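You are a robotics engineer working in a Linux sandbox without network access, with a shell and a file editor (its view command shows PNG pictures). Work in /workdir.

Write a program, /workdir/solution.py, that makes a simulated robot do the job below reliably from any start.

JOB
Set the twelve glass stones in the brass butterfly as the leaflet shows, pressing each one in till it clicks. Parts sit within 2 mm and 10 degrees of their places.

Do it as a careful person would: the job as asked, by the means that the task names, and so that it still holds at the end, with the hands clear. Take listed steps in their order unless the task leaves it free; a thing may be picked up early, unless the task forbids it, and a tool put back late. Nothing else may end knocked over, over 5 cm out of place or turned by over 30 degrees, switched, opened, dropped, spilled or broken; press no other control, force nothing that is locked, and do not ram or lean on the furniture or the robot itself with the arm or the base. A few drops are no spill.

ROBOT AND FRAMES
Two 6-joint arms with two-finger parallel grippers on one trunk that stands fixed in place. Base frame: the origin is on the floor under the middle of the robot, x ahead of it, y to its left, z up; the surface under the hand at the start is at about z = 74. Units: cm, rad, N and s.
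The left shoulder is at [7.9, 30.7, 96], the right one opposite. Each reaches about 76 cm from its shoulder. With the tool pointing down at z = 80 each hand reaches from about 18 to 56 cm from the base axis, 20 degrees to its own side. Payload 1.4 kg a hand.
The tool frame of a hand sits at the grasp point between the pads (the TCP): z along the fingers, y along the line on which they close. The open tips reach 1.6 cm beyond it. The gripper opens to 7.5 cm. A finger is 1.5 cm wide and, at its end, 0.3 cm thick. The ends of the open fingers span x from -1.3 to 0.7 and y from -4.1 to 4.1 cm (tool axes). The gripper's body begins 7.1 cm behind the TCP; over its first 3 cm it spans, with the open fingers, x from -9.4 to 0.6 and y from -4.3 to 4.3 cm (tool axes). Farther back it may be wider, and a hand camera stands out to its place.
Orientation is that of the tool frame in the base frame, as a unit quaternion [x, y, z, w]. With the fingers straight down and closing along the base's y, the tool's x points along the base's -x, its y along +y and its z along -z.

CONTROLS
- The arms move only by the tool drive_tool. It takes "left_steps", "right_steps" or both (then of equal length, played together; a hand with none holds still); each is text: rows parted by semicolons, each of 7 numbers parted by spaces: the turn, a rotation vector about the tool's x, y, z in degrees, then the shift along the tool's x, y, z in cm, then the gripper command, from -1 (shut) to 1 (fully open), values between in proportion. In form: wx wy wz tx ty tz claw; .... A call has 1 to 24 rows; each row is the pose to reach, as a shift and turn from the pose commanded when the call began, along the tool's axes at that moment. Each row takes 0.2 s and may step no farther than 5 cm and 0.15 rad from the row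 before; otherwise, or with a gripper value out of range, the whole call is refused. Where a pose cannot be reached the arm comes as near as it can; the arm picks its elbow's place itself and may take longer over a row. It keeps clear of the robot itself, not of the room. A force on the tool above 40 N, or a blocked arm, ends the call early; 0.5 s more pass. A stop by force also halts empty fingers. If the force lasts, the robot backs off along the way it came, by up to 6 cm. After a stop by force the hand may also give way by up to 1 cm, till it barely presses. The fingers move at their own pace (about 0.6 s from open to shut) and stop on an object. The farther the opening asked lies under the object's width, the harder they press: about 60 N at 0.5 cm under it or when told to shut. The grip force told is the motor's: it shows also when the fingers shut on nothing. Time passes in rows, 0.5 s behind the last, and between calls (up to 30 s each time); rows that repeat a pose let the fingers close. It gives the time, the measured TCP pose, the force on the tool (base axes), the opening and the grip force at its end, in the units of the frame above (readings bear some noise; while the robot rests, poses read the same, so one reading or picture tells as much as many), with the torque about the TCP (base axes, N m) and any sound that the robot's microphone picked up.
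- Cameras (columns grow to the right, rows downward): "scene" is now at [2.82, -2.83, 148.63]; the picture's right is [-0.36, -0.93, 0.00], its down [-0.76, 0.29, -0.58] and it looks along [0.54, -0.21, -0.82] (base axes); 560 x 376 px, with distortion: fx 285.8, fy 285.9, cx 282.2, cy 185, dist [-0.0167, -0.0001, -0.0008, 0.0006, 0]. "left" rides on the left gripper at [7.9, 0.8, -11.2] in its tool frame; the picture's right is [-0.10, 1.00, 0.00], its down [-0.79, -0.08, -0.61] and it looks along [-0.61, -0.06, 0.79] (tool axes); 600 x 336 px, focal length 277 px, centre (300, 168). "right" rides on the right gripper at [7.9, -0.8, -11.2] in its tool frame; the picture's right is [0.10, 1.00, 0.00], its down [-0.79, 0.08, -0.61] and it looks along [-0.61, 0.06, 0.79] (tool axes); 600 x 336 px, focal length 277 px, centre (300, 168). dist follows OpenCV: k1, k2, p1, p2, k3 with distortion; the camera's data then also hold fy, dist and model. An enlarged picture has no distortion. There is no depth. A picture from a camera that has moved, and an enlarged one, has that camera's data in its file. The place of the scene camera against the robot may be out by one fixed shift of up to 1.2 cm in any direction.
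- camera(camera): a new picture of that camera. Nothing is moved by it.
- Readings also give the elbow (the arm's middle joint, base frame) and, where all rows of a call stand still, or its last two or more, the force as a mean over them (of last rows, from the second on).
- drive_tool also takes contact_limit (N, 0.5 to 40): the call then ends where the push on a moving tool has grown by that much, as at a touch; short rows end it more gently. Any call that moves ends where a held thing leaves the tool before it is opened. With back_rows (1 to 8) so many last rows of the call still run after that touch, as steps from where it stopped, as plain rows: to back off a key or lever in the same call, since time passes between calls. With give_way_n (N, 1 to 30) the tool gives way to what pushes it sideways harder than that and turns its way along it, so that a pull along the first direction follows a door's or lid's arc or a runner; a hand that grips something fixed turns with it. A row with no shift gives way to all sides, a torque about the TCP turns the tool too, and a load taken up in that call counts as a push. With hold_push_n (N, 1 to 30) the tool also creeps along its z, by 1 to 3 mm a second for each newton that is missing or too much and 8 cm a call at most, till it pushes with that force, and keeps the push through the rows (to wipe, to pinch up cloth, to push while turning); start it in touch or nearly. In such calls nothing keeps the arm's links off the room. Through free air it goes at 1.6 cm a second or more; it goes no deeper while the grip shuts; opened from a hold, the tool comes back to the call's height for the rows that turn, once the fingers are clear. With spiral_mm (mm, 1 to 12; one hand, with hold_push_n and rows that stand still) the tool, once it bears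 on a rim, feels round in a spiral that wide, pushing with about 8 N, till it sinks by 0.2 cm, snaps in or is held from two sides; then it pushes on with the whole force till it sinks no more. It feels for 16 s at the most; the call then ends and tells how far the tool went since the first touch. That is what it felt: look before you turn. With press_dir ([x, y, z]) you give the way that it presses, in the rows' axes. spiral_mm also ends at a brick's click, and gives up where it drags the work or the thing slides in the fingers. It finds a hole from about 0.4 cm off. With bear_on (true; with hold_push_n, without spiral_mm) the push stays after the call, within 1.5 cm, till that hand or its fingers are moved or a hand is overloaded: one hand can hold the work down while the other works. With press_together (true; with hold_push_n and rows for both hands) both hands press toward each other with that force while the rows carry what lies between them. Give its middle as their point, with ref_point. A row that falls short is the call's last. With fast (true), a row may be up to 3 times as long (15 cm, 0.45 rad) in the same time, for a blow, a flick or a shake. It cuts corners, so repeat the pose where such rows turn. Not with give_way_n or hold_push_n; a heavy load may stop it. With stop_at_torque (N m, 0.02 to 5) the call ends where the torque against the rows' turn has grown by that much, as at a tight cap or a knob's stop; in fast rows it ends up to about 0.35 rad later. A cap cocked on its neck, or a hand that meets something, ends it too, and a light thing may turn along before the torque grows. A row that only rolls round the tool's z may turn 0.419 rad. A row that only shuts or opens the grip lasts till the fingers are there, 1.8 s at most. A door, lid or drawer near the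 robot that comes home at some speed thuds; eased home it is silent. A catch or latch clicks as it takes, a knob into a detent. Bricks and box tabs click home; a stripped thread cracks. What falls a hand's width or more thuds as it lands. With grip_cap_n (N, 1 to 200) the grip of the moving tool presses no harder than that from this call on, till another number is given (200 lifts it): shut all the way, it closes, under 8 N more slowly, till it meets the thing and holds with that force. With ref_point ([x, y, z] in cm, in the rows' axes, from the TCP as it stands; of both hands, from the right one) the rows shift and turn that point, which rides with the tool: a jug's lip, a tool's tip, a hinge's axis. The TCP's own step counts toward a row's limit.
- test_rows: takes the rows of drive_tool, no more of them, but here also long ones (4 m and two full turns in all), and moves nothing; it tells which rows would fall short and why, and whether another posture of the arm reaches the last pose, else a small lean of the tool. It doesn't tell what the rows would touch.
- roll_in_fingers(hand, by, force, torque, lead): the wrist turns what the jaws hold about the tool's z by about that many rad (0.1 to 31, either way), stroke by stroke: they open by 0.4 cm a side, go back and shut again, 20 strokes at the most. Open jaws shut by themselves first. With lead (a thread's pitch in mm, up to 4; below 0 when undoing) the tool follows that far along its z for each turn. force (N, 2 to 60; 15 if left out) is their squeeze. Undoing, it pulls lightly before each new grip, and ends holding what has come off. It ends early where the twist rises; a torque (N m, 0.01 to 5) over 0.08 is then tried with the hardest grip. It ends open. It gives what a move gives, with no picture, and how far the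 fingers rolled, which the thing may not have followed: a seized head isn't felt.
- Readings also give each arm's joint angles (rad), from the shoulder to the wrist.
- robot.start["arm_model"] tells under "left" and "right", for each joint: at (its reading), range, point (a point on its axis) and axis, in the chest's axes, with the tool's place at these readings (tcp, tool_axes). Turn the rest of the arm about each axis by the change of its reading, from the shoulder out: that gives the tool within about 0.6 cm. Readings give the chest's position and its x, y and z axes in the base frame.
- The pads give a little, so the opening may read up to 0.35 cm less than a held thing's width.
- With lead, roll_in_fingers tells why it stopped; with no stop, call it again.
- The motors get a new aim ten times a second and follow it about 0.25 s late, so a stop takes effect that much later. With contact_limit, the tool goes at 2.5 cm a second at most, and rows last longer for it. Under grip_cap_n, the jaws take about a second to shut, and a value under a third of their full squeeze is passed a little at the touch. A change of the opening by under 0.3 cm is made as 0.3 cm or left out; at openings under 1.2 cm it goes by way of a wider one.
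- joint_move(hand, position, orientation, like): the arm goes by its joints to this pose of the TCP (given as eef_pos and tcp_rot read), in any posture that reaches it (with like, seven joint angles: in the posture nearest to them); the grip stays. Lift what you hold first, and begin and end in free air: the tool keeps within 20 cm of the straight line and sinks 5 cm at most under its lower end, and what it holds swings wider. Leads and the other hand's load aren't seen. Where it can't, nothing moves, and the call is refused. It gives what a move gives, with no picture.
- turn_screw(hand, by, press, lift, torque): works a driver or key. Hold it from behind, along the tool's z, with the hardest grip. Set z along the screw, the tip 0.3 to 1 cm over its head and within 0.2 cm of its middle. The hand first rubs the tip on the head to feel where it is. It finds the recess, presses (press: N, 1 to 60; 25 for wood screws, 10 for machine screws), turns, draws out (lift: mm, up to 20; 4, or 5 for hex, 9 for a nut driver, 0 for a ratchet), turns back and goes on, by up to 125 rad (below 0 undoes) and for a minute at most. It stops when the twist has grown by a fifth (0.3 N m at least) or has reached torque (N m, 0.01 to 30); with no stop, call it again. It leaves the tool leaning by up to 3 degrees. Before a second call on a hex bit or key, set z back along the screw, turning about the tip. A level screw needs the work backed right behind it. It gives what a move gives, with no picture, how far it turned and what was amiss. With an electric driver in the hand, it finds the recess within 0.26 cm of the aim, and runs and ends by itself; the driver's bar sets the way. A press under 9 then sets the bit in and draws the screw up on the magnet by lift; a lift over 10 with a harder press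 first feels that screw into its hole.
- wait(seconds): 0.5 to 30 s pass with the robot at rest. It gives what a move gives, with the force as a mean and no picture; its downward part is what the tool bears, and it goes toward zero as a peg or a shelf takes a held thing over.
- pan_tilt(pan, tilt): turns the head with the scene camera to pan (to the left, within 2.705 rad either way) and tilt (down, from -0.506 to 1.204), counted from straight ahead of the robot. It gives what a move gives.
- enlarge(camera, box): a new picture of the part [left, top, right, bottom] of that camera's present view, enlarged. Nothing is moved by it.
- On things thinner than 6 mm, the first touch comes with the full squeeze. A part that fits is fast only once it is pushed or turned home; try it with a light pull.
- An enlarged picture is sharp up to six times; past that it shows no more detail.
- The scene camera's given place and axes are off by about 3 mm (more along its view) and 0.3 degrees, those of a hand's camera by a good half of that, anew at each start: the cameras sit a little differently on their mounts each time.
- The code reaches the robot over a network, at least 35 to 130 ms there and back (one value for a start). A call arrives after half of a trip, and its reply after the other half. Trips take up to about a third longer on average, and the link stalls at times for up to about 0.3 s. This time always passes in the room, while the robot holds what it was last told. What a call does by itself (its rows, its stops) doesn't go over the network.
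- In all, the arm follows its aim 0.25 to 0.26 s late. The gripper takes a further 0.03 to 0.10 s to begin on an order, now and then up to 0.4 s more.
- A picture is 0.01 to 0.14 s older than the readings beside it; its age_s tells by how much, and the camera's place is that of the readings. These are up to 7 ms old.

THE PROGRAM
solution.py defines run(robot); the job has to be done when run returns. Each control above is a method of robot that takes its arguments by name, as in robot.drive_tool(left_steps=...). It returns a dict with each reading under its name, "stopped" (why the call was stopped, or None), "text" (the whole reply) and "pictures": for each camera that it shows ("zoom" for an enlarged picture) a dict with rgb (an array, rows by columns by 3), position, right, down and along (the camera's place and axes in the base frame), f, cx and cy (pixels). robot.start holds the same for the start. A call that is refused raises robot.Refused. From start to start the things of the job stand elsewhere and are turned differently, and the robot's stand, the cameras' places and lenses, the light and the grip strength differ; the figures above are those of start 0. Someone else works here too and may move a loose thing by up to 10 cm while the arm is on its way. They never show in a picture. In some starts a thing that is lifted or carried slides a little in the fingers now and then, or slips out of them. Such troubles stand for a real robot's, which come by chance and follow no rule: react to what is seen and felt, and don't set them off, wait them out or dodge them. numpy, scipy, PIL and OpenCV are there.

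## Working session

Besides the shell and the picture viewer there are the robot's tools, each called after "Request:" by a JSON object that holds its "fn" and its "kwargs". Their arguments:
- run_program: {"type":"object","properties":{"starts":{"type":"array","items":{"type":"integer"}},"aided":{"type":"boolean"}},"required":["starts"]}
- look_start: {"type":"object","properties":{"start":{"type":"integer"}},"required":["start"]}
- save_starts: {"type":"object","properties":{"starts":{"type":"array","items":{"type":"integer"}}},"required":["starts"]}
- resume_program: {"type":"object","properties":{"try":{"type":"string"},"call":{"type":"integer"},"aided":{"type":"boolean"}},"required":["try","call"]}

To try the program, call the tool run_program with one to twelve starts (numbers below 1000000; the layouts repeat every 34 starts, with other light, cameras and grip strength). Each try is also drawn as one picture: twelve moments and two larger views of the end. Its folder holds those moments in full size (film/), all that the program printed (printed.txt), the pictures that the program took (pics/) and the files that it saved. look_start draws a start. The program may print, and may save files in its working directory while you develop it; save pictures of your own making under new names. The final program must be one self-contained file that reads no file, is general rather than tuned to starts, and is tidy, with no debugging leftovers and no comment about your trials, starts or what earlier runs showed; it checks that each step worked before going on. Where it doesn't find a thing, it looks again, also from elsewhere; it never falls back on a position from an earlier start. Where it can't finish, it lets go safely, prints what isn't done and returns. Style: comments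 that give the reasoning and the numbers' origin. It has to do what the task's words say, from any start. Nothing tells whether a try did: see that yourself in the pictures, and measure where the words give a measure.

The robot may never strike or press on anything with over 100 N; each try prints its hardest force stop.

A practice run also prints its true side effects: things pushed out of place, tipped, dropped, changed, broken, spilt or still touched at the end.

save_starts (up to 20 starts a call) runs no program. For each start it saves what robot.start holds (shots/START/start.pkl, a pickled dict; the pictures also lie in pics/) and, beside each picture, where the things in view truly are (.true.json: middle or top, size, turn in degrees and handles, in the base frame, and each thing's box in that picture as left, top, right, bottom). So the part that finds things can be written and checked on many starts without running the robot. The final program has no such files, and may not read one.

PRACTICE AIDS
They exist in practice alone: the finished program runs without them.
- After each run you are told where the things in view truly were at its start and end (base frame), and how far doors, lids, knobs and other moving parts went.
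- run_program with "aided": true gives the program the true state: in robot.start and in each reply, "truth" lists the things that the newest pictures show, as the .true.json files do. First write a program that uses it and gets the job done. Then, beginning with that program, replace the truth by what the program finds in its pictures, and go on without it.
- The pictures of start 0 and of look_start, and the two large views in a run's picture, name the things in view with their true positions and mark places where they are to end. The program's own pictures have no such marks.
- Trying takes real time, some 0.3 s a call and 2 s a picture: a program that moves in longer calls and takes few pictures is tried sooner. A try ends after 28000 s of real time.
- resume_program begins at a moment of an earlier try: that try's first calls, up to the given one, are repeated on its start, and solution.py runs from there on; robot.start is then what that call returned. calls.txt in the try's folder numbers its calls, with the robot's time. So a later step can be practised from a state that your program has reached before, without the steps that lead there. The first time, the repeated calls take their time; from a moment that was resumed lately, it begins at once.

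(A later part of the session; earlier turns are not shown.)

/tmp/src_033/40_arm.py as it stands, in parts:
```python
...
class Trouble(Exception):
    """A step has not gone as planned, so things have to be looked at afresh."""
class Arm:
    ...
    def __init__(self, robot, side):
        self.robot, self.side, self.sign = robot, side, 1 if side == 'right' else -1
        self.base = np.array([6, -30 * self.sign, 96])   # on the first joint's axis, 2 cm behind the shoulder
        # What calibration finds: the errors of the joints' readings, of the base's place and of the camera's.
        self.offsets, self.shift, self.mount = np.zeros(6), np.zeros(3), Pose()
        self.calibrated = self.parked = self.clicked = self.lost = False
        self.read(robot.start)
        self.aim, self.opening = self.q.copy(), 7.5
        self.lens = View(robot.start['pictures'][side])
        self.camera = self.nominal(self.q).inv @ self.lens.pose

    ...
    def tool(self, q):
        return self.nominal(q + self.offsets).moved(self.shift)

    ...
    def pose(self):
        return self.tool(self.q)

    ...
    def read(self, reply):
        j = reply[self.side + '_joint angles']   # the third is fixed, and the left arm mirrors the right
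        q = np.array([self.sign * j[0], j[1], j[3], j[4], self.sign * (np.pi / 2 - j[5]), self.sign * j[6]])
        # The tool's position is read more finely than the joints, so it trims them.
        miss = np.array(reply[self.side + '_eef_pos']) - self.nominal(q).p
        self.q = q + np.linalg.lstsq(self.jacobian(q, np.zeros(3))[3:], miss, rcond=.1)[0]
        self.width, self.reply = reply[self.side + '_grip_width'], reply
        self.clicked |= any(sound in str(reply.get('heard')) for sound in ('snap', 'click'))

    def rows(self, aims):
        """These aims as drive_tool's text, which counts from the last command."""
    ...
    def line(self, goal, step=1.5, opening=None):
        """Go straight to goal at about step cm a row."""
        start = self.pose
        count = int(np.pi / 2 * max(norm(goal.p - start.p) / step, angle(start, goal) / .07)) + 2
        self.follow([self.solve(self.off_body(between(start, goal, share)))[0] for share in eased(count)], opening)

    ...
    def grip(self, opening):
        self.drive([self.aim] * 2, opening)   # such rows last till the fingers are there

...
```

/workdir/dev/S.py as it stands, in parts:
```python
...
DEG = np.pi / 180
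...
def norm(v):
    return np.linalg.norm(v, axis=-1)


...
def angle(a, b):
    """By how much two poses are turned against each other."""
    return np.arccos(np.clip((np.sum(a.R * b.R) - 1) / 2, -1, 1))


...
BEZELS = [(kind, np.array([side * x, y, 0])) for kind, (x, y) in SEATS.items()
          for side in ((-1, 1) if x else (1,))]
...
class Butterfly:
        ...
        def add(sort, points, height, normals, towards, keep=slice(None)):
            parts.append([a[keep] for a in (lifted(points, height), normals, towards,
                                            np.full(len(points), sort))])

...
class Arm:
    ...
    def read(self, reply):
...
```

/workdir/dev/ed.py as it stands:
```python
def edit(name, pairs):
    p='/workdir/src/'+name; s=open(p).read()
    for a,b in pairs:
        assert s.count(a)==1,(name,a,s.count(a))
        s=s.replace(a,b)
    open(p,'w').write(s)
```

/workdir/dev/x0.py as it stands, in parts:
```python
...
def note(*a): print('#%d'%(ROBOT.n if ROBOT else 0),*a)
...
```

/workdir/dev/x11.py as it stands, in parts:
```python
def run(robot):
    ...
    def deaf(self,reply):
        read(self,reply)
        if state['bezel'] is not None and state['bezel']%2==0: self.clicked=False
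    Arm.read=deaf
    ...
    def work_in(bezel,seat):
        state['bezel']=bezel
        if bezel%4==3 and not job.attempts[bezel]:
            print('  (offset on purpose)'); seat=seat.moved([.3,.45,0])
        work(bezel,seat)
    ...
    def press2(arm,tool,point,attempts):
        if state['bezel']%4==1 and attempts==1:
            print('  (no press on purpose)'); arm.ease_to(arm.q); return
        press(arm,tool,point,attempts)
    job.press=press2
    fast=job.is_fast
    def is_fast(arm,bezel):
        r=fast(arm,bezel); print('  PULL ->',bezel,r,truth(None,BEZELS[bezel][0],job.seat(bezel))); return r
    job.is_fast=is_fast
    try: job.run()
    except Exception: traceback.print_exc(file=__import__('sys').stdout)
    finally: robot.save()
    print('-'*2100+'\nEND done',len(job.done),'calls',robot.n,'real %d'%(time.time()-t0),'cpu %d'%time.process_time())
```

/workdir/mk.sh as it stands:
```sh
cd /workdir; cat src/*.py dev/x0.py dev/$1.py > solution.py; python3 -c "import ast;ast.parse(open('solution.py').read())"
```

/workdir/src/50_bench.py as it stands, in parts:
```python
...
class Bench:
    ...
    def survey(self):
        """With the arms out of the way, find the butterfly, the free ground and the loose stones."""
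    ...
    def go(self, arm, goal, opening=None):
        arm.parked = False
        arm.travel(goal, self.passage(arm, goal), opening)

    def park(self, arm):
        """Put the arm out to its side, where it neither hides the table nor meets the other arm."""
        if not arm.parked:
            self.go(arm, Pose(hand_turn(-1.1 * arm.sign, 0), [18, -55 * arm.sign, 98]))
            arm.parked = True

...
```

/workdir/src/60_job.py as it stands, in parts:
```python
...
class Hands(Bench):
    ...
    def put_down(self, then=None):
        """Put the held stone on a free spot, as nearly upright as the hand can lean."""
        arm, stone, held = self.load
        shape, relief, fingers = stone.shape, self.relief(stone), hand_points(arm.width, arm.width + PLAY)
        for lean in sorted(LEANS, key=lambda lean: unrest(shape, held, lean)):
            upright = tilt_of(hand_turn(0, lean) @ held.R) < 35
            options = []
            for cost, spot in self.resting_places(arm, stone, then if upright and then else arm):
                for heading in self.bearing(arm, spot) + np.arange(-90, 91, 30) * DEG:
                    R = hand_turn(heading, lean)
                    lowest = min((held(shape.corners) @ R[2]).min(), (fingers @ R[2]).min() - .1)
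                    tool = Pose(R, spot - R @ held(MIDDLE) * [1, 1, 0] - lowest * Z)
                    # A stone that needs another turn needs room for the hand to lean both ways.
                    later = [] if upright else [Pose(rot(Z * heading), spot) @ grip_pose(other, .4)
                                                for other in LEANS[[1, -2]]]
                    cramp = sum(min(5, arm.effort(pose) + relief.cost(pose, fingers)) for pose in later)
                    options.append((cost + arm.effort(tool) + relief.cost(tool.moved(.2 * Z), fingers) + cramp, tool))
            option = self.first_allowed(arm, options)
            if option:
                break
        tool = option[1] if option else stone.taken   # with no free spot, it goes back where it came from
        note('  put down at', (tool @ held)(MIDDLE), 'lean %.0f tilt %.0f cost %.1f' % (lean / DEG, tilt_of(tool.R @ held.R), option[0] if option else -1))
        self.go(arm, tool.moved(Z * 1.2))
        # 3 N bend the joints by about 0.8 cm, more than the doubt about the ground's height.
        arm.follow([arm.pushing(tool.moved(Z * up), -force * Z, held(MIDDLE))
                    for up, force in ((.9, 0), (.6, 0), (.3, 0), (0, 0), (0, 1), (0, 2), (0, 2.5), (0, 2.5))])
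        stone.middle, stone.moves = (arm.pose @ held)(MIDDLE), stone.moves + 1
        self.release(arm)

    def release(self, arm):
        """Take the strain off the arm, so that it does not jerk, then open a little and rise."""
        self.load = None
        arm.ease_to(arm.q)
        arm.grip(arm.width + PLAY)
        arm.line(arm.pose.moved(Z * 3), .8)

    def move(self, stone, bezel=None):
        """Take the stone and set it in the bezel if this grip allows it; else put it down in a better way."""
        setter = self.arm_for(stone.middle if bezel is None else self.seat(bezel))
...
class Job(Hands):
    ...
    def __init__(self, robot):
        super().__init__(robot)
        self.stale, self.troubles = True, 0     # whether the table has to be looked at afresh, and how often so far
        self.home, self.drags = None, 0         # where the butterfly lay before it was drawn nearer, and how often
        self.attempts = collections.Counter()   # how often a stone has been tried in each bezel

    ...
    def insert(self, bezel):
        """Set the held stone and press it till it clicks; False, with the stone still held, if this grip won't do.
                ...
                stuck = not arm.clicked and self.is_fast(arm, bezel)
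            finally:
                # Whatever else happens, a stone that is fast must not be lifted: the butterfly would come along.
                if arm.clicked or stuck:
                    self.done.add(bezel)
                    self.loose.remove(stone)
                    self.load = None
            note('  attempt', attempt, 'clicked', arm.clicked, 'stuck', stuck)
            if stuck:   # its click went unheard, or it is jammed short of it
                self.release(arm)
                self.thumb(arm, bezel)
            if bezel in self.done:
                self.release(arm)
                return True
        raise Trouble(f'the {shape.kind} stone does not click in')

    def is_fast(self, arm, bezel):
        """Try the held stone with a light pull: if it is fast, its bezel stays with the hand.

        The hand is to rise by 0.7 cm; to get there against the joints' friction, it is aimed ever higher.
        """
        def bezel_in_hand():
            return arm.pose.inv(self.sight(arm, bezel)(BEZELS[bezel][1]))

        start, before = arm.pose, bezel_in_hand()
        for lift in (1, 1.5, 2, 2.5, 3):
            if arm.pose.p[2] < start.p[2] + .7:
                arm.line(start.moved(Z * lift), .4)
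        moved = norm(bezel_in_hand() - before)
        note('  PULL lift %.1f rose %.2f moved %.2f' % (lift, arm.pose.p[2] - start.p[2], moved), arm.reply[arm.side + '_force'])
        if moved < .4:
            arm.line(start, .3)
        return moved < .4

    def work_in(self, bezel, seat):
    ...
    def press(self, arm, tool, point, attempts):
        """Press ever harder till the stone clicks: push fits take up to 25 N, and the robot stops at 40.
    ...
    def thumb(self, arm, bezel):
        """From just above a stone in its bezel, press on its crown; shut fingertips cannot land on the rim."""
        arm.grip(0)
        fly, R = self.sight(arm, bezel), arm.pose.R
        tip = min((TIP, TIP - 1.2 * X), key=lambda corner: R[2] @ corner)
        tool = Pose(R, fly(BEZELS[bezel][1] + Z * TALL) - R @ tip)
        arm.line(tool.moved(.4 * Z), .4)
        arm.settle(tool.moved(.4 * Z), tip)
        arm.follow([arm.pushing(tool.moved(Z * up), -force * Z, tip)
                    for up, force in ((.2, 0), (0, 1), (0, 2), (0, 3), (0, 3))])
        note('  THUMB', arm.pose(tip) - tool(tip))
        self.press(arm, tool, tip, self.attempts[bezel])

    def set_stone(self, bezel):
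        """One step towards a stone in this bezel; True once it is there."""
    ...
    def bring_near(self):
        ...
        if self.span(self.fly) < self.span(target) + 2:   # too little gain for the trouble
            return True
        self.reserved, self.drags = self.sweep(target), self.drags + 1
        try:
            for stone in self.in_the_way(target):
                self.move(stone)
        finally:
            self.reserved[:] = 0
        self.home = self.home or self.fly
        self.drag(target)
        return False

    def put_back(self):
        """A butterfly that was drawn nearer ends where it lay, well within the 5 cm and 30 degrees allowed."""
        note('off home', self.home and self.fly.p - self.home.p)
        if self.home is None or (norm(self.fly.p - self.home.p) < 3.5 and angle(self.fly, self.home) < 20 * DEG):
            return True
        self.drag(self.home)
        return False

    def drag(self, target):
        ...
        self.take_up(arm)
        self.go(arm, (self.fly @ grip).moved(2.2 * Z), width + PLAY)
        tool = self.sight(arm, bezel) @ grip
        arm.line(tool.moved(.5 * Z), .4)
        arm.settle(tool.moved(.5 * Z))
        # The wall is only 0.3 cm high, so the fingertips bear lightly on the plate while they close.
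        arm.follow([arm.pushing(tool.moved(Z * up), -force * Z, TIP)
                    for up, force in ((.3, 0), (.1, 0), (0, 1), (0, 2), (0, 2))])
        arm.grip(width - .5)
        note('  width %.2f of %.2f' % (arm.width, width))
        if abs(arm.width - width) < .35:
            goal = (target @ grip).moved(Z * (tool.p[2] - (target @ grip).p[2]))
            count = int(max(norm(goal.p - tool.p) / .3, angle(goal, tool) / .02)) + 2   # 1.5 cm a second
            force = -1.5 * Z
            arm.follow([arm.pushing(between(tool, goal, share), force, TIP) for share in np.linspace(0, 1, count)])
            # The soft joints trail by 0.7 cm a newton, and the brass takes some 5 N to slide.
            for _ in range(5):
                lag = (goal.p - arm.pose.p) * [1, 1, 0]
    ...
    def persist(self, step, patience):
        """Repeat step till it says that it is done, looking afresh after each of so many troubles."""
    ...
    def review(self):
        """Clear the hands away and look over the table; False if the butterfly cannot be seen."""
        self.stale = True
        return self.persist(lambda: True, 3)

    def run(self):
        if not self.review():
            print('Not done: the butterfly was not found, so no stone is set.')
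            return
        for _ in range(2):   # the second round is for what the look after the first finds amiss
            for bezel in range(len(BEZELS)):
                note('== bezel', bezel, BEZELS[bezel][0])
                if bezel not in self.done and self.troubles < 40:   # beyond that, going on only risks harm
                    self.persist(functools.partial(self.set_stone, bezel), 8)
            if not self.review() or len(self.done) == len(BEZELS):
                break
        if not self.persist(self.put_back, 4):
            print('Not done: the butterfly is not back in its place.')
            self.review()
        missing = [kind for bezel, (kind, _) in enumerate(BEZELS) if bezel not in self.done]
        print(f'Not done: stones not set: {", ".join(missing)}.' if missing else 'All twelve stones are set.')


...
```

```bash
cd /workdir; grep -a -l "heard: pop" runs/*/printed.txt | grep -v 045; echo; grep -a -h -o "heard: [a-z, ]*" runs/0[23]*/printed.txt | sort | uniq -c; echo; for f in runs/02[5-9]*/printed.txt runs/03[0-2]*/printed.txt runs/045*/printed.txt; do awk -v f=$f '/off home \[/{h=1} h&&/drag by|heard|width .* of/{printf "%s | ", $0; n=1} END{if(n) print f}' $f; done | cut -c1-200 | tr -s ' '; sed -n 1,60p src/10_shapes.py
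```

```text
      1 heard: snap

#656 drag by black right cost 0.2 | #664 width 3.81 of 3.84 | runs/025_start19/printed.txt
#619 drag by black right cost 0.4 | #633 width 3.83 of 3.84 | runs/025_start29/printed.txt
#664 drag by green right cost 0.9 | #673 width 2.58 of 2.61 | runs/025_start5/printed.txt
#769 drag by blue right cost 0.6 | #784 width 3.17 of 3.19 | runs/032_start108/printed.txt
#603 drag by black right cost 0.4 | #611 width 3.81 of 3.84 | runs/032_start221/printed.txt
#807 drag by green right cost 0.9 | #829 width 2.57 of 2.61 | runs/032_start248/printed.txt
#617 drag by black right cost 0.7 | #625 width 1.72 of 1.74 | runs/032_start259/printed.txt
#633 drag by black right cost 0.9 | #640 width 1.71 of 1.74 | runs/032_start272/printed.txt
#1087 drag by black right cost 2.4 | #1101 width 3.81 of 3.84 | >> 1103 ['heard: pop'] | runs/045_start119/printed.txt
#1564 drag by blue right cost 2.6 | #1573 width 3.17 of 3.19 | runs/045_start127/printed.txt
"""Set the twelve glass stones in the brass butterfly in the leaflet's order, pressing each in till it clicks.

A bezel leaves its stone 0.05 cm of play, while the arms' readings err by millimetres and degrees. So:

1. With the arms aside, the scene camera charts the table: butterfly, loose stones, free ground, other things.
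2. Each arm learns the errors of its joints from views of the butterfly.
3. A stone is looked at closely, taken, and looked at again in the fingers. One that lies badly or in the way
   is first put down elsewhere. A butterfly beyond easy reach is drawn nearer, and slid back at the end.
4. With stone and bezel seen in one picture, the stone is worked in corner first and pressed till it clicks.

Whenever a check fails, the hand puts down what it holds and the table is looked at afresh.
Units are cm, rad and N, with angles written in degrees where DEG follows.
"""
import collections
import copy
import functools
import itertools

import cv2
import numpy as np
from scipy.interpolate import CubicSpline
from scipy.optimize import least_squares
from scipy.spatial.transform import Rotation

# ---------------------------------------------------------------- geometry

X, Y, Z = np.eye(3)
DEG = np.pi / 180


def rot(vector):
    return Rotation.from_rotvec(vector).as_matrix()


def rotvec(matrix):
    return Rotation.from_matrix(matrix).as_rotvec()


def norm(v):
    return np.linalg.norm(v, axis=-1)


def unit(v):
    return v / np.maximum(norm(v), 1e-9)[..., None]


def dot(a, b):
    return np.sum(a * b, -1)


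def ramp(value, low, high):
    """0 at low, 1 at high, linear between."""
    return np.clip((value - low) / (high - low), 0, 1)


def lifted(points, height):
    """Plane points as space points."""
    return np.c_[points, np.broadcast_to(height, len(points))]
```

```bash
cd /workdir; python3 - <<'E'
import glob,re,numpy as np
for f in sorted(glob.glob('runs/03[0-2]_*/printed.txt')+glob.glob('runs/02[5-9]_*/printed.txt')):
    t=open(f,errors='ignore').read()
    b=re.findall(r'butterfly [\d.]+ \d+ \[([^\]]*)\] (\S+)',t)
    if len(b)<2 or 'drag by' in t: continue
    p=np.array([[float(v) for v in x.split()] for x,_ in b]); a=[float(y) for _,y in b]
    print(f[5:-12],'%.1f'%np.linalg.norm(p[-1,:2]-p[0,:2]),'%.0f'%((a[-1]-a[0]+180)%360-180),end='; ')
E
echo; grep -a -h THUMB runs/045*/printed.txt | tr -s ' ' | cut -d' ' -f3- | tr '\n' ' '
```

```text
025_start3 0.6 2; 025_start31 0.3 -0; 025_start32 0.3 1; 025_start33 0.5 -0; 032_start235 0.1 -0; 032_start287 0.3 1; 
[-0.03 -0.02 -0.15] [-0.3 0.07 -0.26] [-1.18 0.6 -1.14] [-0.17 -0.1 -0.18] [-0.1 0.01 -0.16] [-0.2 -0.1 -0.13] [-0.36 0.28 -0.19] [-0.04 0.02 0.05] [-0.05 -0.08 -0.15] [-0.02 -0.05 -0.27] [-0.05 -0.03 -0.25] [-0.02 0.03 -0.23] [-0.22 -0.16 -0.16] [-0.17 -0.19 -0.11] [-0.21 -0.06 -0.08] [-0.07 0.04 -0.06] [-0.09 0.01 -0.04] [-0.31 -0.03 -0.05] [-0.32 -0.03 -0.07] [-0.3 -0.06 -0.05] [-0.42 -0.15 -0.01] [-0.23 0.08 -0.27] [-0.08 -0.04 -0.09] [-0.19 -0.06 -0.13] [-0.07 -0. -0.2 ] [ 0.02 0. -0.12] 
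```

```bash
cd /workdir; python3 - <<'E'
import sys
sys.path.insert(0,'dev'); from ed import edit
edit('40_arm.py', [
("        self.calibrated = self.parked = self.clicked = self.lost = False\n",
 "        self.calibrated = self.parked = self.lost = False\n        self.clicked = self.popped = False   # whether a stone has been heard to snap in, or to come out again\n"),
("""        self.clicked |= any(sound in str(reply.get('heard')) for sound in ('snap', 'click'))
""","""        self.clicked |= any(sound in str(reply.get('heard')) for sound in ('snap', 'click'))
        self.popped |= 'pop' in str(reply.get('heard'))
"""),
])
edit('60_job.py', [
("""        The hand is to rise by 0.7 cm; to get there against the joints' friction, it is aimed ever higher.
""","""        Aimed 1.5 cm higher, a free hand rises by 0.8 cm or more, and a held one pulls with some 4 N.
"""),
("""        start, before = arm.pose, bezel_in_hand()
        for lift in (1, 1.5, 2, 2.5, 3):
            if arm.pose.p[2] < start.p[2] + .7:
                arm.line(start.moved(Z * lift), .4)
        moved = norm(bezel_in_hand() - before)
        note('  PULL lift %.1f rose %.2f moved %.2f' % (lift, arm.pose.p[2] - start.p[2], moved), arm.reply[arm.side + '_force'])
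        if moved < .4:
            arm.line(start, .3)
        return moved < .4
""","""        start, before, arm.popped = arm.pose, bezel_in_hand(), False
        arm.line(start.moved(Z * 1.5), .3)
        moved = norm(bezel_in_hand() - before)
        note('  PULL lift %.1f rose %.2f moved %.2f' % (1.5, arm.pose.p[2] - start.p[2], moved), arm.reply[arm.side + '_force'])
        if moved < .3:   # two sights agree within 0.15 cm
            arm.line(start, .3)
        return moved < .3 and not arm.popped
"""),
("""        \"\"\"From just above a stone in its bezel, press on its crown; shut fingertips cannot land on the rim.\"\"\"
        arm.grip(0)
""","""        \"\"\"From just above a stone in its bezel, press on its crown with the shut fingertips; True if it clicks.\"\"\"
        arm.grip(0)
        arm.clicked = False
"""),
("""        self.press(arm, tool, tip, self.attempts[bezel])

""","""        if norm(arm.pose(tip) - tool(tip)) > .9:   # on a crown they come to rest within 0.5 cm
            raise Trouble(f'the fingertips miss the {BEZELS[bezel][0]} stone')
        self.press(arm, tool, tip, 1)
        self.release(arm)
        return arm.clicked

"""),
("""            if stuck:   # its click went unheard, or it is jammed short of it
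                self.release(arm)
                self.thumb(arm, bezel)
            if bezel in self.done:
                self.release(arm)
                return True
""","""            if bezel in self.done:
                self.release(arm)
                if stuck:   # its click went unheard, or it is jammed short of it
                    self.thumb(arm, bezel)
                return True
"""),
("""        arm.grip(width - .5)
        note('  width""","""        arm.popped = False
        arm.grip(width - .5)
        note('  width"""),
("""        self.release(arm)
        self.survey()   # this shows how far it has got; the caller drags again if need be
        if bezel in self.done:   # the fingers may have pulled at the stone in it
            self.go(arm, (self.fly @ grip).moved(3 * Z))
            self.thumb(arm, bezel)
            self.release(arm)
            self.park(arm)
""","""        self.release(arm)
        self.survey()   # this shows how far it has got; the caller drags again if need be
        if bezel in self.done:
            # The fingers may have pulled the stone in it loose; if that was heard, it has to click anew.
            self.done.remove(bezel)
            self.go(arm, (self.fly @ grip).moved(3 * Z))
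            if not self.thumb(arm, bezel) and arm.popped:
                raise Trouble(f'the {BEZELS[bezel][0]} stone has come loose')
            self.done.add(bezel)
            self.park(arm)
"""),
("""        self.home = self.home or self.fly
""",""),
("""        self.home, self.drags = None, 0         # where the butterfly lay before it was drawn nearer, and how often
""","""        self.home, self.drags = None, 0         # where the butterfly lay at first, and how often it was drawn nearer
"""),
("""        \"\"\"A butterfly that was drawn nearer ends where it lay, well within the 5 cm and 30 degrees allowed.\"\"\"
        note('off home', self.home and self.fly.p - self.home.p)
        if self.home is None or (norm(self.fly.p - self.home.p) < 3.5 and angle(self.fly, self.home) < 20 * DEG):
""","""        \"\"\"The butterfly ends where it lay, well within the 5 cm and 30 degrees allowed.\"\"\"
        note('off home', self.fly.p - self.home.p)
        if norm(self.fly.p - self.home.p) < 3.5 and angle(self.fly, self.home) < 20 * DEG:
"""),
("""        for _ in range(2):   # the second round is for what the look after the first finds amiss
""","""        self.home = self.fly
        for last in (False, False, True):   # further rounds are for what is found amiss after the first
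"""),
("""            if not self.review() or len(self.done) == len(BEZELS):
                break
        if not self.persist(self.put_back, 4):
""","""            placed = self.review() and (last or len(self.done) == len(BEZELS)) and self.persist(self.put_back, 4)
            if len(self.done) == len(BEZELS):
                break
        if not placed:
"""),
])
E
sed -n '/def drag/,$p' src/60_job.py | tail -92
```

```text
        arm.line(tool.moved(.5 * Z), .4)
        arm.settle(tool.moved(.5 * Z))
        # The wall is only 0.3 cm high, so the fingertips bear lightly on the plate while they close.
        arm.follow([arm.pushing(tool.moved(Z * up), -force * Z, TIP)
                    for up, force in ((.3, 0), (.1, 0), (0, 1), (0, 2), (0, 2))])
        arm.popped = False
        arm.grip(width - .5)
        note('  width %.2f of %.2f' % (arm.width, width))
        if abs(arm.width - width) < .35:
            goal = (target @ grip).moved(Z * (tool.p[2] - (target @ grip).p[2]))
            count = int(max(norm(goal.p - tool.p) / .3, angle(goal, tool) / .02)) + 2   # 1.5 cm a second
            force = -1.5 * Z
            arm.follow([arm.pushing(between(tool, goal, share), force, TIP) for share in np.linspace(0, 1, count)])
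            # The soft joints trail by 0.7 cm a newton, and the brass takes some 5 N to slide.
            for _ in range(5):
                lag = (goal.p - arm.pose.p) * [1, 1, 0]
                note('  lag', lag, force)
                if norm(lag) > .8:
                    force = force + unit(lag) * min(1.5, norm(lag))
                    arm.ease_to(arm.pushing(goal, force, TIP))
        self.release(arm)
        self.survey()   # this shows how far it has got; the caller drags again if need be
        if bezel in self.done:
            # The fingers may have pulled the stone in it loose; if that was heard, it has to click anew.
            self.done.remove(bezel)
            self.go(arm, (self.fly @ grip).moved(3 * Z))
            if not self.thumb(arm, bezel) and arm.popped:
                raise Trouble(f'the {BEZELS[bezel][0]} stone has come loose')
            self.done.add(bezel)
            self.park(arm)

    # -- the whole

    def let_go(self):
        """After trouble: put down what is held, and lift the hands off whatever they touch."""
        if self.load and self.load[0].width > 1:
            self.put_down()
        self.load = None
        for arm in self.arms:
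            if arm.pose.p[2] < self.level + 5:
                self.release(arm)

    def persist(self, step, patience):
        """Repeat step till it says that it is done, looking afresh after each of so many troubles."""
        troubles = 0
        for _ in range(patience + 10):   # ten are for stones that are turned over or moved out of the way
            try:
                self.chosen = None
                if self.stale:
                    self.let_go()
                    self.survey()
                    self.stale = False
                if step():
                    return True
            except (Trouble, self.robot.Refused) as trouble:
                print(f'Looking afresh: {trouble}.')
                self.stale, troubles, self.troubles = True, troubles + 1, self.troubles + 1
                self.failures += [self.chosen] if self.chosen else []
                if troubles == patience:
                    break
                if troubles == 4:   # so many in a row may lie with what the arms have learnt
                    for arm in self.arms:
                        arm.calibrated = False
        return False

    def review(self):
        """Clear the hands away and look over the table; False if the butterfly cannot be seen."""
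        self.stale = True
        return self.persist(lambda: True, 3)

    def run(self):
        if not self.review():
            print('Not done: the butterfly was not found, so no stone is set.')
            return
        self.home = self.fly
        for last in (False, False, True):   # further rounds are for what is found amiss after the first
            for bezel in range(len(BEZELS)):
                note('== bezel', bezel, BEZELS[bezel][0])
                if bezel not in self.done and self.troubles < 40:   # beyond that, going on only risks harm
                    self.persist(functools.partial(self.set_stone, bezel), 8)
            placed = self.review() and (last or len(self.done) == len(BEZELS)) and self.persist(self.put_back, 4)
            if len(self.done) == len(BEZELS):
                break
        if not placed:
            print('Not done: the butterfly is not back in its place.')
            self.review()
        missing = [kind for bezel, (kind, _) in enumerate(BEZELS) if bezel not in self.done]
        print(f'Not done: stones not set: {", ".join(missing)}.' if missing else 'All twelve stones are set.')


def run(robot):
    Job(robot).run()
```

```bash
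cd /workdir; python3 - <<'E'
import sys
sys.path.insert(0,'dev'); from ed import edit
edit('60_job.py', [
("""        if bezel in self.done:
            # The fingers may have pulled the stone in it loose; if that was heard, it has to click anew.
            self.done.remove(bezel)
            self.go(arm, (self.fly @ grip).moved(3 * Z))
            if not self.thumb(arm, bezel) and arm.popped:
                raise Trouble(f'the {BEZELS[bezel][0]} stone has come loose')
            self.done.add(bezel)
            self.park(arm)
""","""        if bezel in self.done:
            # The fingers may have pulled the stone in it loose; if that was heard, it has to click anew.
            if arm.popped:
                self.done.remove(bezel)
            self.go(arm, (self.fly @ grip).moved(3 * Z))
            if self.thumb(arm, bezel):
                self.done.add(bezel)
            self.survey()
"""),
])
s=open('dev/x11.py').read()
s=s.replace("if state['bezel'] is not None and state['bezel']%2==0: self.clicked=False","if state.get('deaf'): self.clicked=False")
s=s.replace("        state['bezel']=bezel\n","        state['bezel']=bezel; state['deaf']=bezel%2==0 and not job.attempts[bezel]\n")
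s=s.replace("r=fast(arm,bezel);","state['deaf']=False; r=fast(arm,bezel);")
s=s.replace("if state['bezel']%4==1 and attempts==1:","if state['bezel']%4==1 and job.attempts[state['bezel']]==1:")
open('dev/x11.py','w').write(s)
s=open('dev/x0.py').read().replace("'-'*2100","'-'*2100")
E
sed -i "s/print('-'\*2100+'\\\\nEND done'/print('END done'/" dev/x11.py; tail -3 dev/x11.py; sh mk.sh x11
```

```text
    except Exception: traceback.print_exc(file=__import__('sys').stdout)
    finally: robot.save()
    print('END done',len(job.done),'calls',robot.n,'real %d'%(time.time()-t0),'cpu %d'%time.process_time())
```

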